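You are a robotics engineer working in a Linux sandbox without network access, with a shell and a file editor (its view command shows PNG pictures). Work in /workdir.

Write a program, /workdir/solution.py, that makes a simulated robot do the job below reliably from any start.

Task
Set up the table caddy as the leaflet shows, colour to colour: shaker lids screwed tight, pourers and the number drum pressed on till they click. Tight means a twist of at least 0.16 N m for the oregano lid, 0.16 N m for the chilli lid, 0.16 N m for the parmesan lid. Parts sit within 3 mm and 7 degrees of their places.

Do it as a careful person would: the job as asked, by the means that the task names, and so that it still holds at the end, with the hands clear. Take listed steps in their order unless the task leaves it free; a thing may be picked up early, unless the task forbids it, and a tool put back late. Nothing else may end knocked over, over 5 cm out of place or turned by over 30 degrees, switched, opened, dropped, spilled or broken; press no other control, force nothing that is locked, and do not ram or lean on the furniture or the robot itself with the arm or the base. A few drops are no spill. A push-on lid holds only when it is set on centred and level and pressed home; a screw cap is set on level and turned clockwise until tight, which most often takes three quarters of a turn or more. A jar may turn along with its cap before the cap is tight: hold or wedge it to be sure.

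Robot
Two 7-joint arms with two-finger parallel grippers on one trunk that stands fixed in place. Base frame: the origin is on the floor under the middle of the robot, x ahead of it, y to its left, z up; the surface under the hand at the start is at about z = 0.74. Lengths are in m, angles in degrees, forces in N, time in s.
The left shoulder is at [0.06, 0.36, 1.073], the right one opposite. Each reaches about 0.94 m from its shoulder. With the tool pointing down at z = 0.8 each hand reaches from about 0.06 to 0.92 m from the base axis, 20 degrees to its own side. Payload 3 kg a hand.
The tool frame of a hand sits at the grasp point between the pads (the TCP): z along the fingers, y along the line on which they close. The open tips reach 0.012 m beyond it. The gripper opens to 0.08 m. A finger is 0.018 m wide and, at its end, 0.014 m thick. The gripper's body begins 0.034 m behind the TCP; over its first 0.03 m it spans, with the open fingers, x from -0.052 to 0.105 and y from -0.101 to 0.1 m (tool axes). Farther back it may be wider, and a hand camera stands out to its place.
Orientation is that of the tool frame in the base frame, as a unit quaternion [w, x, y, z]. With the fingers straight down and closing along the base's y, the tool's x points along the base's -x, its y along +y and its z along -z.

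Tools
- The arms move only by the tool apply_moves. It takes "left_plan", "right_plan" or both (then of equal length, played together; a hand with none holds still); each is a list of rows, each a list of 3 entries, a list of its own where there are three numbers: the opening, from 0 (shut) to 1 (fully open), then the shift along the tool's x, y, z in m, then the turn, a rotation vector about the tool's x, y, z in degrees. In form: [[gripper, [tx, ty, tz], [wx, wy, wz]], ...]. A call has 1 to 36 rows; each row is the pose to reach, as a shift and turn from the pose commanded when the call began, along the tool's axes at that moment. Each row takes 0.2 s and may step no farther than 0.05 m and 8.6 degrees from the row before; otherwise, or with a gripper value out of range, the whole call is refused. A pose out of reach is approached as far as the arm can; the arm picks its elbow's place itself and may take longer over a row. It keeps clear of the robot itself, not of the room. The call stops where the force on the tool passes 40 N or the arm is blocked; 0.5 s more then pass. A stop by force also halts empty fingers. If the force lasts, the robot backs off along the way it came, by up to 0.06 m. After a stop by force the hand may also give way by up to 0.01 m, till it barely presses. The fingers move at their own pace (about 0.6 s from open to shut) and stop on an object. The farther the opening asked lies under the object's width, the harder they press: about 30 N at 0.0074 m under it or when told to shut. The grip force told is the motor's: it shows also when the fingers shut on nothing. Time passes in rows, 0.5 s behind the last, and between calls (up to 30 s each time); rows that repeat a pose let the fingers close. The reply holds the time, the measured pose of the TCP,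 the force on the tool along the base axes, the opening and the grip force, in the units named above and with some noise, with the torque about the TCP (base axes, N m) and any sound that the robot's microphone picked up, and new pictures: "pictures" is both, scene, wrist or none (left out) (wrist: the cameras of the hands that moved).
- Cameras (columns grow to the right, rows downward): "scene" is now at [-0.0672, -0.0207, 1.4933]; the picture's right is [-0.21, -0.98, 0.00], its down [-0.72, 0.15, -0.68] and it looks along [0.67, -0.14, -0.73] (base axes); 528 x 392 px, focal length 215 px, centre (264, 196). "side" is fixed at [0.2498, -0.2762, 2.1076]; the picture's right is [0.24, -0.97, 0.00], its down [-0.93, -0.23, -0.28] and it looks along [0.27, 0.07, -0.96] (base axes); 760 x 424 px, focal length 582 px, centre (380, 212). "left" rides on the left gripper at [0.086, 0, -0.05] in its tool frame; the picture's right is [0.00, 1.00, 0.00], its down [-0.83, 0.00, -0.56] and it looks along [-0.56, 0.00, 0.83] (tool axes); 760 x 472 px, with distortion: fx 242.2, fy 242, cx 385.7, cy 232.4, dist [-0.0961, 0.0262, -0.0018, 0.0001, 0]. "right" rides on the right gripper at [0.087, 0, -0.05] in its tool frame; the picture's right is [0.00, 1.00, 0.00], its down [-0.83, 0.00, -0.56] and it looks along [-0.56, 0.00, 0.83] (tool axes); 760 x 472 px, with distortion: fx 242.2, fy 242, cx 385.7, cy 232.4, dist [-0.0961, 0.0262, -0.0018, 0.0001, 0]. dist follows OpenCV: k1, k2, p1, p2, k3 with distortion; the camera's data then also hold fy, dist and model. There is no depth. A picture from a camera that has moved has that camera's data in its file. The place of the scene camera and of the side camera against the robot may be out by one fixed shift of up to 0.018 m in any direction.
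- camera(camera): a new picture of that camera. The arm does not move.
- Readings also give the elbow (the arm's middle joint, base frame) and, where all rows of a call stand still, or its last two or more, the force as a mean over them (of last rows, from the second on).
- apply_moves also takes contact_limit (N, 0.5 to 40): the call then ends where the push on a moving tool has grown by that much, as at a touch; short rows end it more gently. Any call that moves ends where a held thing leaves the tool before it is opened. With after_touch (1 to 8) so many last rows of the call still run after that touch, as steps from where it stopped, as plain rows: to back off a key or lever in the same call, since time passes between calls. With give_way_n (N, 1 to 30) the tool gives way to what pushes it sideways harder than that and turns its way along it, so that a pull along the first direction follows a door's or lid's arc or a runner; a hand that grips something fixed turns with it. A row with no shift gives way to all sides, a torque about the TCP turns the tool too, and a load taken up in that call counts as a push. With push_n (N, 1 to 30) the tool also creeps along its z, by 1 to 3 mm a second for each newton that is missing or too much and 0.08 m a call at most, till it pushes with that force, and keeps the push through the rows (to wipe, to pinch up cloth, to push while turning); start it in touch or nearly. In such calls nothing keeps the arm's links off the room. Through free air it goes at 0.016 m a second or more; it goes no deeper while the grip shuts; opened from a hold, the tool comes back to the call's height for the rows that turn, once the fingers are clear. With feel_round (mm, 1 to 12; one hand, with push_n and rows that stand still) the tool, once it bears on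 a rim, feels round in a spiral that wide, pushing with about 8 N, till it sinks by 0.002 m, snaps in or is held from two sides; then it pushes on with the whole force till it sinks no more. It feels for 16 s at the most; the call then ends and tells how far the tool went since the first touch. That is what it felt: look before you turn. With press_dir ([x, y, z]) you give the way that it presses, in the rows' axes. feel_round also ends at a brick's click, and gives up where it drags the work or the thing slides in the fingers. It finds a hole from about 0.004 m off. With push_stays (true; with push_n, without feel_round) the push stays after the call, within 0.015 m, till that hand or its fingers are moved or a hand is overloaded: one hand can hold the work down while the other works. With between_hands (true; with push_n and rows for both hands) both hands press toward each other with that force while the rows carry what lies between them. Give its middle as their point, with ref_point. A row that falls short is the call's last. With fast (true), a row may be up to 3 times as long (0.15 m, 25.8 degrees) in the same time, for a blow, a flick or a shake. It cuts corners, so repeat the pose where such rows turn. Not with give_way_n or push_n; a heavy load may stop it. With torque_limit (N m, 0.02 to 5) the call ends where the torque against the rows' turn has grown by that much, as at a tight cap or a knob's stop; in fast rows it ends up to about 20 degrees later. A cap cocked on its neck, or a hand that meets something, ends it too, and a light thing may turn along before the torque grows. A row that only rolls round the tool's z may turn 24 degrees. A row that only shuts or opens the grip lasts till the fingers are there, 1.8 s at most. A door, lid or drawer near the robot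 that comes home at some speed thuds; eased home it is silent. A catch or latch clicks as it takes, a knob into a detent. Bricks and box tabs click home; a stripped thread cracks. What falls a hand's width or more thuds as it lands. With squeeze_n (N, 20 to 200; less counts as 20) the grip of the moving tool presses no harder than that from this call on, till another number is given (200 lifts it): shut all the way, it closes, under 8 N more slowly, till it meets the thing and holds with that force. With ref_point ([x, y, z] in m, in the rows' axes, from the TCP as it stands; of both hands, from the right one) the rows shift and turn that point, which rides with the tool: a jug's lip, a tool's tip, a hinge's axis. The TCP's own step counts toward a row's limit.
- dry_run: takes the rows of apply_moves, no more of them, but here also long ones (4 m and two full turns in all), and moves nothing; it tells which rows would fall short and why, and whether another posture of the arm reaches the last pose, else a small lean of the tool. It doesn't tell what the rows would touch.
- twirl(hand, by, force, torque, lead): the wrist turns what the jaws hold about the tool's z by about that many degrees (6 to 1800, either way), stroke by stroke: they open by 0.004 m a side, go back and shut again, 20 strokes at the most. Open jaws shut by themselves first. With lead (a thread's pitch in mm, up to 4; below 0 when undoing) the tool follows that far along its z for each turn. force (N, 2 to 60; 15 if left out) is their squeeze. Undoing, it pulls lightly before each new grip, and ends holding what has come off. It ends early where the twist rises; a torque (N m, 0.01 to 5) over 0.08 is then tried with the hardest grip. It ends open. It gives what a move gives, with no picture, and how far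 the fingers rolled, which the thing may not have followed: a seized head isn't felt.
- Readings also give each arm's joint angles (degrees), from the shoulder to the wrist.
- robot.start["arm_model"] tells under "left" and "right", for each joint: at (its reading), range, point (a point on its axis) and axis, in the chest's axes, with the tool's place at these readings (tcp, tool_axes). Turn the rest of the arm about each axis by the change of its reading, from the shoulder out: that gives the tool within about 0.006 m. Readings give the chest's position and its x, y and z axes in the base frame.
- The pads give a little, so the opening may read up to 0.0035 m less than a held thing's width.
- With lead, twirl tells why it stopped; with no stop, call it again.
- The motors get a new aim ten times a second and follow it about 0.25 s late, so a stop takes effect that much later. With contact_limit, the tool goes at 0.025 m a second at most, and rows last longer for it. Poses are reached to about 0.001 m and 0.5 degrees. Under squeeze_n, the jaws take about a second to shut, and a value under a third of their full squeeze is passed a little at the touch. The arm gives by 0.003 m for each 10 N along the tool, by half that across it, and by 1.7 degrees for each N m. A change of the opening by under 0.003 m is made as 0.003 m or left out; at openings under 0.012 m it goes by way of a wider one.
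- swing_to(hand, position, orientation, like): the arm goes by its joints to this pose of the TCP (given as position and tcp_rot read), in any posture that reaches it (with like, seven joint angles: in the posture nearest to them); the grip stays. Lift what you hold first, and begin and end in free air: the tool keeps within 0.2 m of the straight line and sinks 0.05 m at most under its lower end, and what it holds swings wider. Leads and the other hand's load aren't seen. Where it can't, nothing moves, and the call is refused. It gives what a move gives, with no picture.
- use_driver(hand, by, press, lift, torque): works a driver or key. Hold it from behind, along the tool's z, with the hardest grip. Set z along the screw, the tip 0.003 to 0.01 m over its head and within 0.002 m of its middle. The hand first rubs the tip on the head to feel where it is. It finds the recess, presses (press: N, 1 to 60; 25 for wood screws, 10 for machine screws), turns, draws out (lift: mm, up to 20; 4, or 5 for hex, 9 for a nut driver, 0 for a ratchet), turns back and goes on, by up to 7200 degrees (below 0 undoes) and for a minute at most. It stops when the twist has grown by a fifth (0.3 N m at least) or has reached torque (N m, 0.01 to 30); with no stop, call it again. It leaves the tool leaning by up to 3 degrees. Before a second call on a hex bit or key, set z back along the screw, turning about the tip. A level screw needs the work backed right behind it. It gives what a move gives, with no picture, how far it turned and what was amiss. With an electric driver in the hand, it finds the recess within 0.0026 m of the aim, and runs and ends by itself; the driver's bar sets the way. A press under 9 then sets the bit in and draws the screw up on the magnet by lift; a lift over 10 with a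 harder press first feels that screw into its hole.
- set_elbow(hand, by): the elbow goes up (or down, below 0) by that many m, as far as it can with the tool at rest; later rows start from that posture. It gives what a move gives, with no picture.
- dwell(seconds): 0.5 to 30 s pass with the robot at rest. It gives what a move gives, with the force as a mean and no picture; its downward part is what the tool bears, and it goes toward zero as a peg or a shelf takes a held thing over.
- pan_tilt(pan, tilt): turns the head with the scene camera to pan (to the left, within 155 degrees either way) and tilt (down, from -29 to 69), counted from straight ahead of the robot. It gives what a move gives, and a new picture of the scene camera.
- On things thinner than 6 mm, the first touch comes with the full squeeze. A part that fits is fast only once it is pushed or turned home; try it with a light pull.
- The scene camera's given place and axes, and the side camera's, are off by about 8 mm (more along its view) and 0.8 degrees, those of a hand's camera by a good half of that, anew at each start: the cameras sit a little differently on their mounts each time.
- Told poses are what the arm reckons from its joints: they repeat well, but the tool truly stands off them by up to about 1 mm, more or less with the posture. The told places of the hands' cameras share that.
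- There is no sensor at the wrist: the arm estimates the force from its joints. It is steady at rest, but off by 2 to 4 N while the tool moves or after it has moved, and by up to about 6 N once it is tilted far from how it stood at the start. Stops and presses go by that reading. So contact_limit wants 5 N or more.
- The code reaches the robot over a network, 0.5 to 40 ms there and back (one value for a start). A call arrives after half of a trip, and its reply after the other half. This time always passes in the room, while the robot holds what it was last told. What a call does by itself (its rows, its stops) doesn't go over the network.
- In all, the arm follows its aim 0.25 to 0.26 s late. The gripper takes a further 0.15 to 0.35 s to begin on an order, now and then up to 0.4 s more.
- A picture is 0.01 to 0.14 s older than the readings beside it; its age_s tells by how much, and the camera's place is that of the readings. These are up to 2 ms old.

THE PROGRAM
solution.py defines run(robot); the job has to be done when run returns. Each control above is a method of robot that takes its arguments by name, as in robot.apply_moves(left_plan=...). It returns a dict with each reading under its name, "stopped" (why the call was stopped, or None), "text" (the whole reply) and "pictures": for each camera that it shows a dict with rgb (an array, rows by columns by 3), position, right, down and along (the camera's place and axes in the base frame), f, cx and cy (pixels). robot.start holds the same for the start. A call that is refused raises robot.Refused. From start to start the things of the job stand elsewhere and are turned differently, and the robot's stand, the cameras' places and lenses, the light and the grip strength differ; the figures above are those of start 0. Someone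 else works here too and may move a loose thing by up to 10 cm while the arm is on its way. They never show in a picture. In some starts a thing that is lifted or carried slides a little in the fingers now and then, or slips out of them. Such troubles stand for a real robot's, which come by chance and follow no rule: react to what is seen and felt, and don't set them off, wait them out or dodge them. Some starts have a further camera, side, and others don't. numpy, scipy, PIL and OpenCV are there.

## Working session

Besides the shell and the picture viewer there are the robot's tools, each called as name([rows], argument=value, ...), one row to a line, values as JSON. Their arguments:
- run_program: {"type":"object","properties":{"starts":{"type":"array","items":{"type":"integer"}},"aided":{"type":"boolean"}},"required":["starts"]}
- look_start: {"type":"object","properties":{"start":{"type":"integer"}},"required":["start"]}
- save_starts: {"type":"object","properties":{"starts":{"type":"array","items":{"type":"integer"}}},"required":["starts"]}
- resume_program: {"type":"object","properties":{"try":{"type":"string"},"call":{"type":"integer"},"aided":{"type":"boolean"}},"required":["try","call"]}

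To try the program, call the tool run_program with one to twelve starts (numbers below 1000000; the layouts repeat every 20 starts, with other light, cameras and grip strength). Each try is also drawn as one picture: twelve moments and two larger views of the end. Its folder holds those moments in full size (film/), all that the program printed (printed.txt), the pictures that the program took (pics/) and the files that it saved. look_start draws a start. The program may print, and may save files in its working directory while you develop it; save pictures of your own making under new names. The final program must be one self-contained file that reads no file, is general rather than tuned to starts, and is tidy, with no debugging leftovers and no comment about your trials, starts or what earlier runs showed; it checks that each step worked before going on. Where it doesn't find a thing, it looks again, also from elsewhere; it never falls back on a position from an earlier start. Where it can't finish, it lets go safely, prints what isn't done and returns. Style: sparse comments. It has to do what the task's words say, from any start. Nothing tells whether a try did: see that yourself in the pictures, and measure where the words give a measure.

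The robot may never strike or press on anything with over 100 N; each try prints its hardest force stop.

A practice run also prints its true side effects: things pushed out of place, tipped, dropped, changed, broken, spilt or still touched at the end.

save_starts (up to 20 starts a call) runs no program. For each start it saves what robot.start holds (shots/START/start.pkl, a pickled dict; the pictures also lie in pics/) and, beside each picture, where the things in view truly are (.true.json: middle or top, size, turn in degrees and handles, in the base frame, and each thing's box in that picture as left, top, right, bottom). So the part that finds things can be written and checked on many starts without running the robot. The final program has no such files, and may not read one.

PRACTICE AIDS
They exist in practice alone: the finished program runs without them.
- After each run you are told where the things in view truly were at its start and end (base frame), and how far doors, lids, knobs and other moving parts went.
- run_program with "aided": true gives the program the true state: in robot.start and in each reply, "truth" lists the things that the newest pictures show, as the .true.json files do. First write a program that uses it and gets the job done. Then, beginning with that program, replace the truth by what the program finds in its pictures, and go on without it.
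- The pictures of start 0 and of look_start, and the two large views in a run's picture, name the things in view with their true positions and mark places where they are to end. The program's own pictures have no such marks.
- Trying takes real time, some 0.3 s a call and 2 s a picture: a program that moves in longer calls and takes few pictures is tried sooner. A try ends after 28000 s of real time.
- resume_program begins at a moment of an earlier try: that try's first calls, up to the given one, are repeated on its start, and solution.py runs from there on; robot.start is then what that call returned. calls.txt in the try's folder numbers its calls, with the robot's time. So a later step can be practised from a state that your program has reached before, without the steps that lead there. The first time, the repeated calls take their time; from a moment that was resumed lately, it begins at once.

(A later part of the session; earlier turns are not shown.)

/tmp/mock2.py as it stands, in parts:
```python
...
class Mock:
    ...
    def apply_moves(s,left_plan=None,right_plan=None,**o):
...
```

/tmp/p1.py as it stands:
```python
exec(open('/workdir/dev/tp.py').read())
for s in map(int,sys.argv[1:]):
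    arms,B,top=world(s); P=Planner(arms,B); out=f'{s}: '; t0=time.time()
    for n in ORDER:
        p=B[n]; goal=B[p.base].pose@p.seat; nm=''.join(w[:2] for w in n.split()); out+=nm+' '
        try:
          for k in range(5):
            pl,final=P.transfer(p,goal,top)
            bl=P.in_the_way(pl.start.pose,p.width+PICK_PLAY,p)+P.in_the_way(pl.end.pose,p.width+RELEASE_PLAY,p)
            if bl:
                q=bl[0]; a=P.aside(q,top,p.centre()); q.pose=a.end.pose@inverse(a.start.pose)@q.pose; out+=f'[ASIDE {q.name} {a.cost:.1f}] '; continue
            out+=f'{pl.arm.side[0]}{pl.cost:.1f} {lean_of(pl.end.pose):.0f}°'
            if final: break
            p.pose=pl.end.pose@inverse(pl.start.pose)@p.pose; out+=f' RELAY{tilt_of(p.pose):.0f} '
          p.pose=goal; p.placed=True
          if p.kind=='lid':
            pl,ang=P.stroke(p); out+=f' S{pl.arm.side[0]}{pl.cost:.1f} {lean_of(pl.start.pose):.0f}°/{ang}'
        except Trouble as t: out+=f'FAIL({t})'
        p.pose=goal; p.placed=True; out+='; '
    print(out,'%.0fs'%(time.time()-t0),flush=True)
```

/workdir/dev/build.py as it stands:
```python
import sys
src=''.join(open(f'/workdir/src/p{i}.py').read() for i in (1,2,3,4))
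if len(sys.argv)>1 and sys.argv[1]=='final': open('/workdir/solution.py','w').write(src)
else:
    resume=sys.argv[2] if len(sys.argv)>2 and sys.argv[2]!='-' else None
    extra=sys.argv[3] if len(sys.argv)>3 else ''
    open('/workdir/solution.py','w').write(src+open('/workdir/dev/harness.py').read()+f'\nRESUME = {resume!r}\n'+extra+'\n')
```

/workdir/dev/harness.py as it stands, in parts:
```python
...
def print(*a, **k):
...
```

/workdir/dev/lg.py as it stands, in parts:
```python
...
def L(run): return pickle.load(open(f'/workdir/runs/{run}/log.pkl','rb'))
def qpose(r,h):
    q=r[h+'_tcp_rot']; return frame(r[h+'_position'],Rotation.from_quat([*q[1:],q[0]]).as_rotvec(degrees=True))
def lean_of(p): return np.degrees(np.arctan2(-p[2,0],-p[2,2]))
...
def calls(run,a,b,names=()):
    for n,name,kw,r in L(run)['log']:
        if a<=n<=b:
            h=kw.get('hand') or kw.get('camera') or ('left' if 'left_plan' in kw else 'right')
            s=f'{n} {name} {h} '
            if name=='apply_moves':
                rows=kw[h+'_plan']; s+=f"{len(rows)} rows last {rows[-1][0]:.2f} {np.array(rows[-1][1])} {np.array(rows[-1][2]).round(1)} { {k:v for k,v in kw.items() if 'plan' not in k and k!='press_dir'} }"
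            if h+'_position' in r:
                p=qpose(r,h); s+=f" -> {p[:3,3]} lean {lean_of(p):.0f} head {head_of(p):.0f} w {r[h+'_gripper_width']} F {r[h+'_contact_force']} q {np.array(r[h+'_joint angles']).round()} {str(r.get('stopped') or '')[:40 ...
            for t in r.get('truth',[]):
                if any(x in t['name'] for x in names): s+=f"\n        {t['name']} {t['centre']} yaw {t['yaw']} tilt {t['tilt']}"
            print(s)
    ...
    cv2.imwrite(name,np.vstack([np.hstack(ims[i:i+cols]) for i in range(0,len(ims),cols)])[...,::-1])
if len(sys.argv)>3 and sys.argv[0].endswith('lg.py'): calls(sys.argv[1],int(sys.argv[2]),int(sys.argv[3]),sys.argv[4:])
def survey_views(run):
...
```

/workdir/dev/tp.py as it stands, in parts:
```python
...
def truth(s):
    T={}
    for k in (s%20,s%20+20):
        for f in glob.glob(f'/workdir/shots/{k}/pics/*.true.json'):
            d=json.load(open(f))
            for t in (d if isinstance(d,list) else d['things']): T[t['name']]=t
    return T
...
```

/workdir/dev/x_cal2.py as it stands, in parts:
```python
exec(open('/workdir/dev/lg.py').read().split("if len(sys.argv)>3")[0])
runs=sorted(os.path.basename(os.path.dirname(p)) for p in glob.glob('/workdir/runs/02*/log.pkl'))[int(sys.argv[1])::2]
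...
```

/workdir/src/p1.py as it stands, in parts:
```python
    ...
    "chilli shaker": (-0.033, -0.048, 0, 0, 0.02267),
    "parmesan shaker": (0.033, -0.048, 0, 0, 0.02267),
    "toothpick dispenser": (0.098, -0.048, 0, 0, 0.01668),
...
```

```bash
cd /workdir && ls dev; cat > dev/x_twist.py <<'EOF'
exec(open('/workdir/dev/lg.py').read().split("if len(sys.argv)>3")[0])
runs=sorted(os.path.basename(os.path.dirname(p)) for a in sys.argv[1:] for p in glob.glob(f'/workdir/runs/{a}*/log.pkl'))
rows=[]
def wrap(a): return (a+180)%360-180
for run in runs:
    log=L(run)['log']; truth={}
    for i,(n,name,kw,r) in enumerate(log):
        before=dict(truth)
        for t in r.get('truth',[]): truth[t['name']]=t
        if name=='apply_moves' and kw.get('push_n')==30:
            h='left' if 'left_plan' in kw else 'right'
            if np.linalg.norm(kw[h+'_plan'][-1][2])<5 or r.get('stopped'): continue
            p=qpose(r,h)
            lids=[k for k in truth if k.endswith('lid') and np.linalg.norm(np.array(truth[k]['centre'][:2])-p[:2,3])<0.02]
            if not lids or lids[0] not in before: continue
            lid=lids[0]; sh=lid.replace('lid','shaker')
            dl=wrap(truth[lid]['yaw']-before[lid]['yaw']); ds=wrap(truth[sh]['yaw']-before[sh]['yaw'])
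            F=np.array(r[h+'_contact_force']); M=np.array(r[h+'_moment']); rr=p[:3,3]-truth[lid]['centre']
            rows.append((run,lid,n,np.linalg.norm(kw[h+'_plan'][-1][2]),dl,ds,M[2]+rr[0]*F[1]-rr[1]*F[0],F[2],lean_of(p),truth[lid]['centre'][2],M[2]))
pickle.dump(rows,open('/tmp/twist.pkl','wb'))
import collections
by=collections.defaultdict(list)
for r in rows: by[r[0],r[1]].append(r)
out=[]
for k,v in by.items():
    free=[r[6] for r in v if abs(r[4]-r[5])>0.7*r[3]]; stop=[r for r in v if abs(r[4]-r[5])<3 and r[9]<0.8215]
    if free and stop: out.append((k,np.median(free),np.mean([r[6] for r in stop]),max(r[6] for r in stop),np.mean([r[5]/r[3] for r in stop]),v[0][8],len(stop)))
    else: print('none',k,len(free),len(stop))
a=np.array([o[1:] for o in out])
print(len(a),'free',np.percentile(a[:,0],[1,10,50,90,99]),'stop',np.percentile(a[:,1],[1,10,50,90,99]),'diff',np.percentile(a[:,1]-a[:,0],[1,10,50,90,99]),'maxdiff',np.percentile(a[:,2]-a[:,0],[1,10,50,90,99]))
for lo,hi in ((-50,-35),(-35,-15),(-15,5),(5,25),(25,50)):
    m=(a[:,4]>lo)&(a[:,4]<=hi)
    if m.any(): print(lo,hi,m.sum(),'diff',np.percentile((a[:,1]-a[:,0])[m],[10,50,90]),'along',np.percentile(a[m,3],[10,50,90]))
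for lid in ('oregano','chilli','parmesan'):
    m=np.array([lid in o[0][1] for o in out]); print(lid,np.percentile((a[:,1]-a[:,0])[m],[10,50,90]))
EOF
python3 dev/x_twist.py 026 028 031
```

```text
build.py
cam.py
depths.py
harness.py
judge.py
kin.py
leaflets.pkl
lg.py
lids.py
mc.py
mca.pkl
mcb.pkl
mock.py
replay.py
slides.py
snap.py
snapa.pkl
snapb.pkl
sum.py
tp.py
tv.py
twist.py
x2.py
x3.py
x4.py
x_cal.py
x_cal2.py
x_drop.py
x_fall.py
x_mount.py
x_off.py
x_skew.py
x_why.py
x_why2.py
x_why3.py
xcore.py
none ('026_start41', 'parmesan lid') 10 0
none ('028_start71', 'chilli lid') 9 0
none ('031_start112', 'oregano lid') 6 0
none ('031_start117', 'parmesan lid') 9 0
94 free [-0.179 -0.115  0.041  0.225  0.308] stop [-0.038  0.008  0.194  0.423  0.523] diff [-0.029  0.048  0.151  0.267  0.303] maxdiff [-0.029  0.067  0.198  0.306  0.441]
-50 -35 33 diff [0.051 0.146 0.235] along [-0.724 -0.456 -0.156]
-35 -15 1 diff [0.273 0.273 0.273] along [-0.333 -0.333 -0.333]
5 25 9 diff [0.018 0.115 0.213] along [-0.964 -0.45  -0.131]
25 50 51 diff [0.053 0.171 0.279] along [-0.756 -0.489 -0.256]
oregano [0.064 0.146 0.273]
chilli [0.045 0.148 0.238]
parmesan [0.063 0.167 0.283]
```

```bash
cd /workdir && cat dev/twist.py | head -40; echo ----; cat dev/lids.py | head -30; echo; for r in runs/00[2-9]* runs/01[01]*; do echo $r $(wc -l < $r/calls.txt) $(cut -d' ' -f4 $r/calls.txt | sort | uniq -c | tr '\n' ' '); done; grep -n "class Part" -A62 src/p1.py | head -5; grep -n "def make_parts" -A48 src/p1.py
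```

```text
exec(open('/workdir/dev/lg.py').read())
out=[]
for run in sorted(os.listdir('/workdir/runs')):
    if run[:3] not in sys.argv[1:] or not os.path.exists(f'/workdir/runs/{run}/log.pkl'): continue
    groups=[]; last=-9
    for n,name,kw,r in L(run)['log']:
        if kw.get('push_n')==30 and (kw.get('left_plan') or kw.get('right_plan'))[0][0]>0:
            h='left' if 'left_plan' in kw else 'right'; p=qpose(r,h)
            if n-last>8: groups.append([])
            last=n; T={t['name']:t for t in r.get('truth',[])}
            lid=min((k for k in T if k.endswith('lid')),key=lambda k:np.linalg.norm(T[k]['centre']-p[:3,3]),default=None)
            if not lid: continue
            F=np.array(r[h+'_contact_force']); M=np.array(r[h+'_moment']); d=p[:3,3]-T[lid]['centre']
            groups[-1].append((M[2]+np.cross(d,F)[2],T[lid]['yaw']-T.get(lid[:-3]+'shaker',{'yaw':np.nan})['yaw'],lean_of(p),lid))
    for g in groups:
        if len(g)<5: continue
        rel=-np.unwrap([x[1] for x in g],period=360); stall=rel>=rel[-1]-2; m=np.array([x[0] for x in g])
        print(run,g[0][3][:3],f'{g[0][2]:.0f}','free',m[~stall].round(2),'stall',m[stall].round(2))
        out.append((np.median(m[~stall]),m[stall].max(),np.median(m[stall])))
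o=np.array(out); print(o.mean(0),o.std(0), np.sort(o[:,1]-o[:,0]).round(2))
----
exec(open('/workdir/dev/lg.py').read())
for run in sorted(os.listdir('/workdir/runs')):
    if run[:3] not in sys.argv[1:] or not os.path.exists(f'/workdir/runs/{run}/log.pkl'): continue
    groups=[]; last=-9
    for n,name,kw,r in L(run)['log']:
        if kw.get('push_n')==30 and (kw.get('left_plan') or kw.get('right_plan'))[0][0]>0:
            h='left' if 'left_plan' in kw else 'right'; p=qpose(r,h)
            if n-last>8: groups.append([])
            last=n; T={t['name']:t for t in r.get('truth',[])}
            lid=min((k for k in T if k.endswith('lid')),key=lambda k:np.linalg.norm(T[k]['centre']-p[:3,3]),default=None)
            rel=T[lid]['yaw']-T[lid[:-3]+'shaker']['yaw'] if lid and lid[:-3]+'shaker' in T else np.nan
            groups[-1].append((p[:3,3]*1e3,rel,np.linalg.norm(kw[h+'_plan'][-1][2]),lean_of(p),r['stopped'],lid,T[lid]['tilt'] if lid else 0))
    for g in groups:
        ref=np.median([x[0] for x in g[1:4]],0); rel=-np.unwrap([x[1] for x in g],period=360); rel-=rel[0]
        print(run[4:],(g[0][5] or '')[:3],f'lean {g[0][3]:.0f} x{g[-1][2]:.0f}',' '.join(f"{r:.0f}/{g[0][0][2]-x[0][2]:.1f}/{np.linalg.norm((x[0]-ref)[:2]):.1f}"+'!'*bool(x[4])+(f't{x[6]}' if x[6]>2 else '') for r,x in list(zip(rel,g))[-6:]))

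runs/002_start4
runs/003_start4 11 11 apply_moves
runs/004_start0 75 75 apply_moves
runs/005_start12 42 36 apply_moves 6 swing_to
runs/005_start17 46 40 apply_moves 6 swing_to
runs/006_start17 96 90 apply_moves 6 swing_to
runs/007_start17 126 120 apply_moves 6 swing_to
runs/008_start17 309 160 apply_moves 142 dwell 7 swing_to
runs/009_start17 168 141 apply_moves 21 dwell 6 swing_to
runs/010_start17 205 146 apply_moves 52 dwell 7 swing_to
runs/011_start17 154 140 apply_moves 8 dwell 6 swing_to
311:class Part(Body):
312-    """A body that goes onto a base: seat is its place there, and entry how far it sinks to get there.
313-
314-    width: how wide it is where it was last gripped. faint: it is there, though close pictures show it poorly.
315-    progress: how far a lid had turned, and how far it had sunk, after each stroke.
357:def make_parts():
358-    """The parts in the order in which they are looked for, the most distinct ones first."""
359-    parts = [Part("napkin bundle", [
360-        Solid(0, 0.036, a=0.05, b=0.015, side="white"), Solid(0.036, 0.06, a=0.05, b=0.015, side="blue"),
361-        Solid(0.06, 0.085, a=0.05, b=0.015, side="white", ends="white")], 0.03, turns=2)
362-        .allow([0.075], range(-40, 21, 10), np.arange(-4, 5) * 0.008, best=0)]
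363-    for fill in SPICES:
364-        colour = COLOURS[fill]
365-        parts.append(Part(fill + " lid", [Solid(0, 0.016, 0.0225, side=colour, ends=colour)], 0.045,
366-                          fill + " shaker", 0.069, 0.007).allow([0], (-40, -30, -20, -10, 0, 10, 18, 25)))
367-    for fill in LIQUIDS:
368-        parts.append(Part(fill + " cruet", [
369-            Solid(0.005, 0.0365, 0.024, side="filled"), Solid(0.0365, 0.064, 0.0243, side=COLOURS[fill]),
370-            Solid(0.064, 0.085, 0.024, side="filled"), Solid(0, 0.095, 0.024),
371-            Solid(0.095, 0.108, 0.019), Solid(0.108, 0.13, 0.011)], 0.022)
372-            .allow([0.123], range(-20, 31, 10), best=15).allow_fallen(0.05, 0.065))
373-    for fill in SPICES:
374-        parts.append(Part(fill + " shaker", [
375-            Solid(0.005, 0.031, 0.022, side="filled"), Solid(0.031, 0.047, 0.0223, side=COLOURS[fill]),
376-            Solid(0.047, 0.058, 0.022, side="filled"), Solid(0.057, 0.057, 0.0194, ends=FILLINGS[fill]),
377-            Solid(0, 0.064, 0.022), Solid(0.064, 0.076, 0.019)], 0.044)
378-            .allow((0.062, 0.068), range(-40, 41, 10)).allow_fallen(0.04, 0.054))
379-    for fill in LIQUIDS:
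380-        parts.append(Part(fill + " pourer", [
381-            Solid(0, 0.019, 0.015, side=COLOURS[fill], ends=COLOURS[fill]),
382-            Solid(0.024, 0.052, 0.001, side="filled"), Solid(0.019, 0.052, 0.0023)], 0.03,
383-            fill + " cruet", 0.117, 0.013, tilts=(90, 111)).allow([0.011], SIDE_LEANS, best=45))
384-    parts.append(Part("number post", [
385-        Solid(0, 0.13, a=0.01, b=0.01, side="wood", ends="wood"), Solid(0.13, 0.142, 0.004, side="yellow")], 0.02,
386-        turns=4, tilts=(90,)).allow([0.118], range(-20, 31, 10))
387-        .allow((0.015, 0.04, 0.065, 0.085, 0.1, 0.118), SIDE_LEANS, best=45))
388-    parts.append(Part("number drum", [Solid(0, 0.04, 0.021, side="white", ends="white")], 0.042,
389-                      "number post", 0.13, 0.012).allow([0.026], range(-30, 31, 10)).allow_fallen(0.026))
390-    parts.append(Part("toothpick dispenser", [
391-        Solid(0, 0.05, 0.016, side="white"), Solid(0.05, 0.064, 0.013, side="filled"),
392-        Solid(0.05, 0.072, 0.016)], 0.032)
393-        .allow([0.054], range(-40, 41, 10)).allow_fallen(0.036, 0.054))
394-    return {part.name: part for part in parts}bash: runs/002_start4/calls.txt: No such file or directory
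cut: runs/002_start4/calls.txt: No such file or directory
```

```bash
cd /workdir && for r in 008 009 010 011; do echo "== $r"; wc -l runs/${r}_start17/printed.txt; done; tail -45 runs/011_start17/solution.py; tail -32 runs/011_start17/printed.txt | cut -c1-220
```

```text
== 008
24 runs/008_start17/printed.txt
== 009
22 runs/009_start17/printed.txt
== 010
23 runs/010_start17/printed.txt
== 011
17 runs/011_start17/printed.txt
        for v in V:
            v.set(x[4:10]); P,T,N=world(x); im=v.rgb.astype(np.float32)
            ok0,u0,n0=edges(v,im[...,0],np.stack([P,T],1),N,reach,minstep=5)
            ok1,u1,n1=edges(v,im[...,2]-im[...,0],np.stack([P,T],1),N,reach,minstep=8)
            obs.append((np.where(K==0,ok0,ok1&(((P-v.p)*N).sum(1)>0)),np.where(K[:,None]==0,u0,u1),n0))
        def res(y):
            z=x.copy(); z[free]=y; P,T,N=world(z); out=[]
            for v,(ok,u,n) in zip(V,obs):
                v.set(z[4:10]); out.append(((v.proj(P[ok])-u[ok])*n[ok]).sum(1))
            return np.concatenate(out)
        s=least_squares(res,x[free],loss='cauchy',f_scale=max(0.3,reach/6),x_scale='jac'); x[free]=s.x
    print('caddy',len(s.fun),np.median(abs(s.fun)).round(3),x[:4],x[4:7]*1000,np.degrees(x[7:10]))
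    return x
def run(robot):
    robot=Rec(robot)
    try: main(robot)
    finally: save()
def brief(R,tag,n=8):
    r=R.robot.last
    extra=[l for l in r['text'].split('\n') if not l.startswith(('left_','right_','chest','head','time_s','left joints','right joints','pictures'))]
    M=[];Ml=[];F=[]
    for i in range(n):
        r=R.robot.dwell(seconds=0.5); M.append(R.get('moment')); Ml.append(r['left_moment']); F.append(r.get('right_mean force',R.get('contact_force')))
    T={t['name']:t for t in r['truth']}; a,b,c=T['oregano shaker'],T['oregano lid'],T['table caddy']
    print(len(LOG),tag,'F',np.mean(F,0).round(1),'M',np.mean(M,0)[2].round(3),np.mean(Ml,0)[2].round(3),'sh',a['yaw'],a['tilt'],'lid',b['yaw'],b['centre'][2],'rel',(b['yaw']-a['yaw']-126)%-360,[e[:70] for e in extra])
def main(robot):
    R=Arm(robot,'right'); L=Arm(robot,'left'); R.g=0
    R.R=tool(-30,30); z=R.get('position')[2]+0.0003
    R.p=np.array([0.5165,0.092,R.get('position')[2]-0.0082])
    R.go([0.5165,0.092,z],step=0.003); R.go(g=0.8,hold=1); R.go(R.p+[0,0,0.025]); R.go(g=0.36,hold=2)
    c=np.array([0.516,0.0922,0.829+0.0149])
    def stroke(a0,a1,d,tag,**kw):
        R.go(c+[0,0,0.004],tool(a0,30)); R.go(c-[0,0,d],step=0.003,hold=1); f=R.robot.last.get('right_mean force'); dev=(R.get('position')-c)*1000
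        R.go(R=tool(a1,30),astep=8,hold=1,**kw); brief(R,tag+' '+str(f)+str(dev.round(1)),1); print('   ',((R.get('position')-c)*1000).round(1),R.get('gripper_width'),[t['centre'] for t in robot.last['truth'] if t['name']=='table caddy'])
        R.go(c+[0,0,0.004],step=0.006)
    stroke(-30,30,0.007,'undo')
    stroke(30,-30,0.005,'d5')
    stroke(30,-30,0.008,'d8')
    stroke(30,-30,0.011,'d11')
    stroke(30,-30,0.013,'d13')
    stroke(-30,30,0.013,'undo13')
    R.go(c+[0,0,0.002],tool(30,30))
    R.go(hold=6,push_n=30,press_dir=list(R.R.T@[0,0,-1])); brief(R,'pushn',1); R.R=tool(30,30); R.show()
    R.go(R=tool(-30,30),astep=5,hold=1,push_n=30,press_dir=list(R.R.T@[0,0,-1])); brief(R,'pushn turn',1); R.show()
    R.go(R.p+[0,0,0.03],hold=2); R.show()
8 undo None[-0.3  0.6 -0.1] F [ 3.4 -2.2 12.6] M -0.14 -0.02 sh -52.0 0 lid -34.0 0.821 rel -108.0 []
    [ 1.6 -0.4 -0.4] 0.0291 [[0.566, -0.005, 0.753]]
13 d5 None[0.  0.  0.1] F [ 0.3  1.3 10.1] M -0.09 0.0 sh -60.0 0 lid -93.0 0.821 rel -159.0 []
    [-0.3  1.1  0. ] 0.0291 [[0.566, -0.005, 0.753]]
18 d8 None[-0.5  0.5 -0.5] F [ 5.1 -0.2 16.6] M -0.14 -0.03 sh -89.0 0 lid -134.0 0.821 rel -171.0 []
    [1.3 0.5 0. ] 0.029 [[0.566, -0.005, 0.753]]
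23 d11 None[-0.2  0.7 -0.7] F [ 3.  -2.6 24.6] M -0.34 -0.04 sh -136.0 0 lid 176.0 0.82 rel -174.0 []
    [1.2 0.9 0. ] 0.0294 [[0.566, -0.005, 0.753]]
28 d13 None[ 0.5  0.4 -0.6] F [ 0.9 -1.2 25.8] M -0.17 -0.03 sh 172.0 0 lid 118.0 0.82 rel -180.0 []
    [ 0.8  1.7 -0.1] 0.0291 [[0.566, -0.005, 0.753]]
33 undo13 None[ 0.3  0.5 -0.3] F [ 3.  -3.4 21.9] M -0.04 0.12 sh 178.0 0 lid 177.0 0.821 rel -127.0 []
    [ 1.9 -0.5 -0.2] 0.029 [[0.566, -0.005, 0.753]]
37 pushn F [-1.7 -4.9 28.9] M -0.12 0.12 sh 179.0 0 lid 178.0 0.821 rel -127.0 []
[37]  t=264.5 p=[0.516  0.0926 0.8434] dev=[0. 0. 0.] F=[-1.68, -4.9, 28.92] M=[ 0.02  0.08 -0.12] w=0.029 g=0.3 [] []
39 pushn turn F [ 0.1  0.7 29.8] M -0.3 0.07 sh 171.0 0 lid 118.0 0.82 rel -179.0 []
[39]  t=268.6 p=[0.5162 0.0944 0.8436] dev=[0. 0. 0.] F=[0.13, 0.7, 29.79] M=[ 0.21  0.34 -0.3 ] w=0.029 g=0.1 [] []
[40]  t=269.8 p=[0.5156 0.0917 0.8595] dev=[ -0.6  -2.7 -14.1] F=[1.13, -0.91, 0.22] M=[ 0.36  0.03 -0.24] w=0.029 g=0.0 [] []
```

```bash
cd /workdir && tail -40 runs/010_start17/solution.py; tail -60 runs/010_start17/printed.txt | cut -c1-200
```

```text
            ok0,u0,n0=edges(v,im[...,0],np.stack([P,T],1),N,reach,minstep=5)
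            ok1,u1,n1=edges(v,im[...,2]-im[...,0],np.stack([P,T],1),N,reach,minstep=8)
            obs.append((np.where(K==0,ok0,ok1&(((P-v.p)*N).sum(1)>0)),np.where(K[:,None]==0,u0,u1),n0))
        def res(y):
            z=x.copy(); z[free]=y; P,T,N=world(z); out=[]
            for v,(ok,u,n) in zip(V,obs):
                v.set(z[4:10]); out.append(((v.proj(P[ok])-u[ok])*n[ok]).sum(1))
            return np.concatenate(out)
        s=least_squares(res,x[free],loss='cauchy',f_scale=max(0.3,reach/6),x_scale='jac'); x[free]=s.x
    print('caddy',len(s.fun),np.median(abs(s.fun)).round(3),x[:4],x[4:7]*1000,np.degrees(x[7:10]))
    return x
def run(robot):
    robot=Rec(robot)
    try: main(robot)
    finally: save()
def brief(R,tag,n=8):
    r=R.robot.last
    extra=[l for l in r['text'].split('\n') if not l.startswith(('left_','right_','chest','head','time_s','left joints','right joints','pictures'))]
    M=[];Ml=[];F=[]
    for i in range(n):
        r=R.robot.dwell(seconds=0.5); M.append(R.get('moment')); Ml.append(r['left_moment']); F.append(r.get('right_mean force',R.get('contact_force')))
    T={t['name']:t for t in r['truth']}; a,b,c=T['oregano shaker'],T['oregano lid'],T['table caddy']
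    print(len(LOG),tag,'F',np.mean(F,0).round(1),'M',np.mean(M,0)[2].round(3),np.mean(Ml,0)[2].round(3),'sh',a['yaw'],a['tilt'],'lid',b['yaw'],b['centre'][2],'rel',(b['yaw']-a['yaw']-126)%-360,[e[:70] for e in extra])
def main(robot):
    R=Arm(robot,'right'); L=Arm(robot,'left'); R.g=0
    R.R=tool(-30,30); z=R.get('position')[2]+0.0003
    R.p=np.array([0.5165,0.092,R.get('position')[2]-0.0082])
    R.go([0.5165,0.092,z],step=0.003); R.go(g=0.8,hold=1); R.go(R=tool(20,0)); R.go([0.516,0.0922,0.8255],R=tool(20,0),astep=4,hold=1); z=0.8255
    R.go(g=0,hold=2); R.go([0.516,0.0922,z-0.008],step=0.002,hold=1); az=20
    for lim in (0.05,0.09,0.13,0.17):
        R.go(R=tool(50,0),astep=8); r=R.go(R=tool(-15,0),astep=2,torque_limit=lim); brief(R,'lim%.2f'%lim,1); R.p=np.array([0.516,0.0922,z-0.008])
        R.go(R=tool(-15,0),astep=8)
    R.go(R=tool(35,0),astep=8); brief(R,'undone',1)
    R.go([0.516,0.0922,z+0.15],step=0.01); R.go([0.5165,0.03,z+0.15],tool(60,0)); brief(R,'lifted',2)
    T={t['name']:t for t in robot.last['truth']}; s=np.array(T['oregano shaker']['centre'])
    Rt=tool(-70,90); L.swing(s+Rt@[0,0,-0.14],Rt); L.go(s-[0,0,0.01],step=0.02,hold=1); L.go(g=0,hold=3); L.show('held')
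    az=60
    for k in range(15):
        az-=6
        R.go(R=tool(az,0),astep=3,hold=1); brief(R,'az%d'%az,3)
9 lim0.05 F [0.7 0.8 1.3] M -0.07 -0.03 sh -49.0 0 lid -65.0 0.821 rel -142.0 ['stopped in row 3 (right hand): the torque grew by the amount asked; th']
13 lim0.09 F [0.3 0.  0.4] M 0.1 0.04 sh -55.0 0 lid -67.0 0.821 rel -138.0 ['stopped in row 4 (right hand): the torque grew by the amount asked; th']
17 lim0.13 F [ 0.6 -0.1 -0.6] M 0.09 0.08 sh -84.0 0 lid -99.0 0.821 rel -141.0 ['stopped in row 20 (right hand): the torque grew by the amount asked; t']
21 lim0.17 F [0.8 0.1 0.7] M -0.09 0.05 sh -117.0 0 lid -128.0 0.821 rel -137.0 []
24 undone F [ 0.2 -1.2  0.7] M 0.01 0.0 sh -69.0 0 lid -78.0 0.821 rel -135.0 []
28 lifted F [ 0.1 -0.6  0. ] M -0.09 0.005 sh -45.0 1 lid -53.0 0.979 rel -134.0 []
swing [  89.  -96. -105.  161.   25.   -1. -131.] [  89.  -96. -106.  161.   20.   -1. -128.] [-0.0172  0.043  -0.4   ]
[31] held t=271.6 p=[0.5173 0.0319 0.934 ] dev=[ 0.3 -0.1  0. ] F=[-0.64, -2.25, 0.65] M=[-0.2  -0.08  0.11] w=0.0432 g=24.4 [] []
35 az54 F [ 1.3 -0.6 -0.7] M 0.047 0.09 sh -45.0 0 lid -59.0 0.979 rel -140.0 []
39 az48 F [ 0.6 -0.2 -1.4] M -0.027 0.18 sh -44.0 0 lid -65.0 0.979 rel -147.0 []
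43 az42 F [ 0.4 -0.9 -1.9] M -0.043 0.173 sh -45.0 0 lid -71.0 0.979 rel -152.0 []
47 az36 F [ 1.1 -0.6 -0. ] M -0.01 0.127 sh -45.0 0 lid -77.0 0.978 rel -158.0 []
51 az30 F [-1.6  0.  -1.7] M -0.02 0.05 sh -45.0 0 lid -83.0 0.979 rel -164.0 []
55 az24 F [-0.6  0.3 -1.8] M 0.23 -0.08 sh -45.0 0 lid -89.0 0.979 rel -170.0 []
59 az18 F [-0.4 -0.5 -1.2] M 0.257 -0.047 sh -45.0 0 lid -94.0 0.979 rel -175.0 []
63 az12 F [-0.5  1.9 -2.1] M 0.207 -0.207 sh -45.0 0 lid -99.0 0.979 rel -180.0 []
67 az6 F [0.2 0.9 0.2] M 0.04 0.053 sh -45.0 0 lid -99.0 0.978 rel -180.0 []
71 az0 F [ 1.2 -0.2 -0.5] M 0.75 -0.73 sh -47.0 0 lid -101.0 0.978 rel -180.0 []
75 az-6 F [-0.9 -0.2 -0.8] M 0.277 -0.38 sh -47.0 0 lid -101.0 0.978 rel -180.0 []
79 az-12 F [ 1.   1.2 -0.4] M 0.27 -0.347 sh -47.0 0 lid -101.0 0.978 rel -180.0 []
83 az-18 F [-0.4  0.3  0.6] M -0.003 -0.137 sh -47.0 0 lid -101.0 0.978 rel -180.0 []
87 az-24 F [0.4 1.2 0.1] M 0.187 -0.29 sh -47.0 0 lid -101.0 0.978 rel -180.0 []
91 az-30 F [ 0.5 -0.6  0.4] M 0.457 -0.61 sh -48.0 0 lid -102.0 0.978 rel -180.0 []
```

```bash
cd /workdir && cat > dev/x_twist2.py <<'EOF'
exec(open('/workdir/dev/lg.py').read().split("if len(sys.argv)>3")[0])
runs=sorted(os.path.basename(os.path.dirname(p)) for a in sys.argv[1:] for p in glob.glob(f'/workdir/runs/{a}*/log.pkl'))
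def wrap(a): return (a+180)%360-180
out=[]
for run in runs:
    log=L(run)['log']; truth={}; rel={}; lean={}
    for i,(n,name,kw,r) in enumerate(log):
        now={t['name']:t for t in r.get('truth',[])}
        for f in ('oregano','chilli','parmesan'):
            l,s=now.get(f+' lid'),now.get(f+' shaker')
            if l and s and np.linalg.norm(np.subtract(l['centre'],s['centre'])[:2])<0.004 and l['centre'][2]-s['centre'][2]<0.0405:
                rel.setdefault(f,[]).append((l['yaw']-s['yaw'],n,kw.get('push_n')==30,r.get('stopped')))
                if kw.get('push_n')==30:
                    h='left' if 'left_plan' in kw else 'right'; p=qpose(r,h)
                    if np.linalg.norm(p[:2,3]-l['centre'][:2])<0.02: lean.setdefault(f,[]).append((len(rel[f])-1,lean_of(p),np.linalg.norm(kw[h+'_plan'][-1][2])))
    for f,v in rel.items():
        if f not in lean: continue
        a=-np.unwrap([x[0] for x in v],period=360); a-=a[0]
        ks=[k for k,_,_ in lean[f]]
        out.append((a[-1],a.max()))
        print(run[4:],f[:3],f'lean {lean[f][0][1]:.0f} stroke {lean[f][0][2]:.0f} before {a[ks[0]-1]:.0f}','last',a[ks[-6:]].astype(int),'end',int(a[-1])) if abs(a[-1]-540)>3 else None
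o=np.array(out); print(len(o),np.unique(o[:,0].astype(int),return_counts=True))
EOF
python3 dev/x_twist2.py 023 026 028 031
```

```text
start41 par lean 39 stroke 80 before 0 last [330 342 353 364 375 387] end 387
116 (array([387, 539, 540, 541]), array([ 1, 21, 76, 18]))
```

```bash
cd /workdir && sed -n '150,162p' runs/010_start17/calls.txt; cat > solution.py <<'EOF'
import numpy as np
def run(robot):
    def read(n):
        rs=[robot.dwell(seconds=0.5) for _ in range(n)]
        T={t['name']:t for t in rs[-1]['truth']}; a,b=T['oregano shaker'],T['oregano lid']
        L=np.array([r['left_moment'][2] for r in rs]); R=np.array([r['right_moment'][2] for r in rs])
        return f"rel {(b['yaw']-a['yaw']-126)%-360:.0f} sh {a['yaw']:.0f} left {L.mean():.3f} +-{L.std()/n**.5:.3f} first {L[:4].mean():.2f} right {R.mean():.3f}"
    print('start',read(16))
    for k in range(18):
        step=5 if k<3 else 2.5
        robot.apply_moves(right_plan=[[0,[0,0,0],[0,0,step/2]],[0,[0,0,0],[0,0,step]]])
        print(k,read(16))
    print('let go'); robot.apply_moves(right_plan=[[0.8,[0,0,0],[0,0,0]]]*3); print(read(16))
EOF
```

```text
150 276.9 s apply_moves
151 277.9 s dwell
152 278.9 s dwell
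153 280.0 s dwell
154 281.1 s apply_moves
155 282.1 s dwell
156 283.2 s dwell
157 284.2 s dwell
158 285.5 s apply_moves
159 286.6 s dwell
160 287.6 s dwell
161 288.6 s dwell
162 289.7 s apply_moves
```

resume_program(try="010_start17", call=145, aided=true)

```text
start 17: the program ran to its end; ended at 619 s after 339 calls; force stops 0; side effects: caddy oregano is still touched; picture: runs/032_start17/film.png
truly, at the start (base frame, m): table caddy middle [0.567, -0.004, 0.753], turned -89.0 degrees; oil cruet middle [0.374, 0.181, 0.805], turned 171.0 degrees; vinegar cruet middle [0.506, -0.287, 0.805], turned 72.0 degrees; oregano shaker middle [0.658, 0.226, 0.778], turned -39.0 degrees; chilli shaker middle [0.489, 0.279, 0.778], turned -77.0 degrees; parmesan shaker middle [0.354, 0.25, 0.778], turned -93.0 degrees; toothpick dispenser middle [0.458, -0.183, 0.776], turned 10.0 degrees; napkin bundle middle [0.717, -0.156, 0.782], turned 81.0 degrees; number post middle [0.395, 0.049, 0.75], turned 88.0 degrees; oil pourer middle [0.707, 0.1, 0.755], turned -36.0 degrees; vinegar pourer middle [0.482, -0.384, 0.755], turned 133.0 degrees; oregano lid middle [0.658, -0.296, 0.748], turned 89.0 degrees; chilli lid middle [0.361, -0.244, 0.748], turned -44.0 degrees; parmesan lid middle [0.376, -0.098, 0.748], turned 17.0 degrees; number drum middle [0.622, 0.342, 0.76], turned 177.0 degrees
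truly, at the end (base frame, m): table caddy middle [0.566, -0.005, 0.753], turned -89.0 degrees; oil cruet middle [0.374, 0.181, 0.805], turned 171.0 degrees; vinegar cruet middle [0.506, -0.287, 0.805], turned 72.0 degrees; oregano shaker middle [0.517, 0.032, 0.944], turned -45.0 degrees; chilli shaker middle [0.489, 0.279, 0.778], turned -77.0 degrees; parmesan shaker middle [0.354, 0.25, 0.778], turned -93.0 degrees; toothpick dispenser middle [0.458, -0.183, 0.776], turned 10.0 degrees; napkin bundle middle [0.717, -0.156, 0.782], turned 81.0 degrees; number post middle [0.395, 0.049, 0.75], turned 88.0 degrees; oil pourer middle [0.707, 0.1, 0.755], turned -36.0 degrees; vinegar pourer middle [0.482, -0.384, 0.755], turned 133.0 degrees; oregano lid middle [0.517, 0.032, 0.978], turned -99.0 degrees; chilli lid middle [0.361, -0.244, 0.748], turned -44.0 degrees; parmesan lid middle [0.376, -0.098, 0.748], turned 17.0 degrees; number drum middle [0.622, 0.342, 0.76], turned 177.0 degrees; leaflet middle [0.902, -0.108, 0.873], turned -84.0 degrees
start rel -135 sh -44 left 0.108 +-0.002 first 0.11 right -0.033
0 rel -140 sh -44 left 0.131 +-0.002 first 0.12 right -0.034
1 rel -145 sh -44 left 0.141 +-0.002 first 0.13 right -0.143
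2 rel -150 sh -44 left 0.179 +-0.002 first 0.19 right -0.138
3 rel -152 sh -44 left 0.155 +-0.002 first 0.16 right -0.058
4 rel -155 sh -44 left 0.059 +-0.001 first 0.06 right -0.046
5 rel -156 sh -45 left 0.020 +-0.002 first 0.02 right 0.150
6 rel -159 sh -45 left 0.054 +-0.006 first 0.04 right 0.160
7 rel -161 sh -45 left -0.004 +-0.008 first -0.02 right 0.196
8 rel -164 sh -45 left -0.001 +-0.010 first -0.00 right 0.175
9 rel -166 sh -45 left -0.085 +-0.009 first -0.11 right 0.125
10 rel -169 sh -45 left -0.054 +-0.008 first -0.07 right 0.212
11 rel -171 sh -45 left -0.122 +-0.016 first -0.17 right 0.130
12 rel -173 sh -45 left -0.191 +-0.015 first -0.24 right 0.056
13 rel -176 sh -45 left -0.088 +-0.017 first -0.15 right 0.062
14 rel -178 sh -45 left 0.009 +-0.017 first -0.03 right 0.092
15 rel -180 sh -45 left -0.050 +-0.025 first -0.18 right 0.110
16 rel -180 sh -45 left -0.231 +-0.015 first -0.29 right 0.091
17 rel -180 sh -45 left -0.229 +-0.013 first -0.28 right 0.144
let go
rel -180 sh -45 left -0.045 +-0.001 first -0.05 right 0.037
```

```bash
cd /workdir && python3 dev/build.py dev
```

```text
(no output)
```

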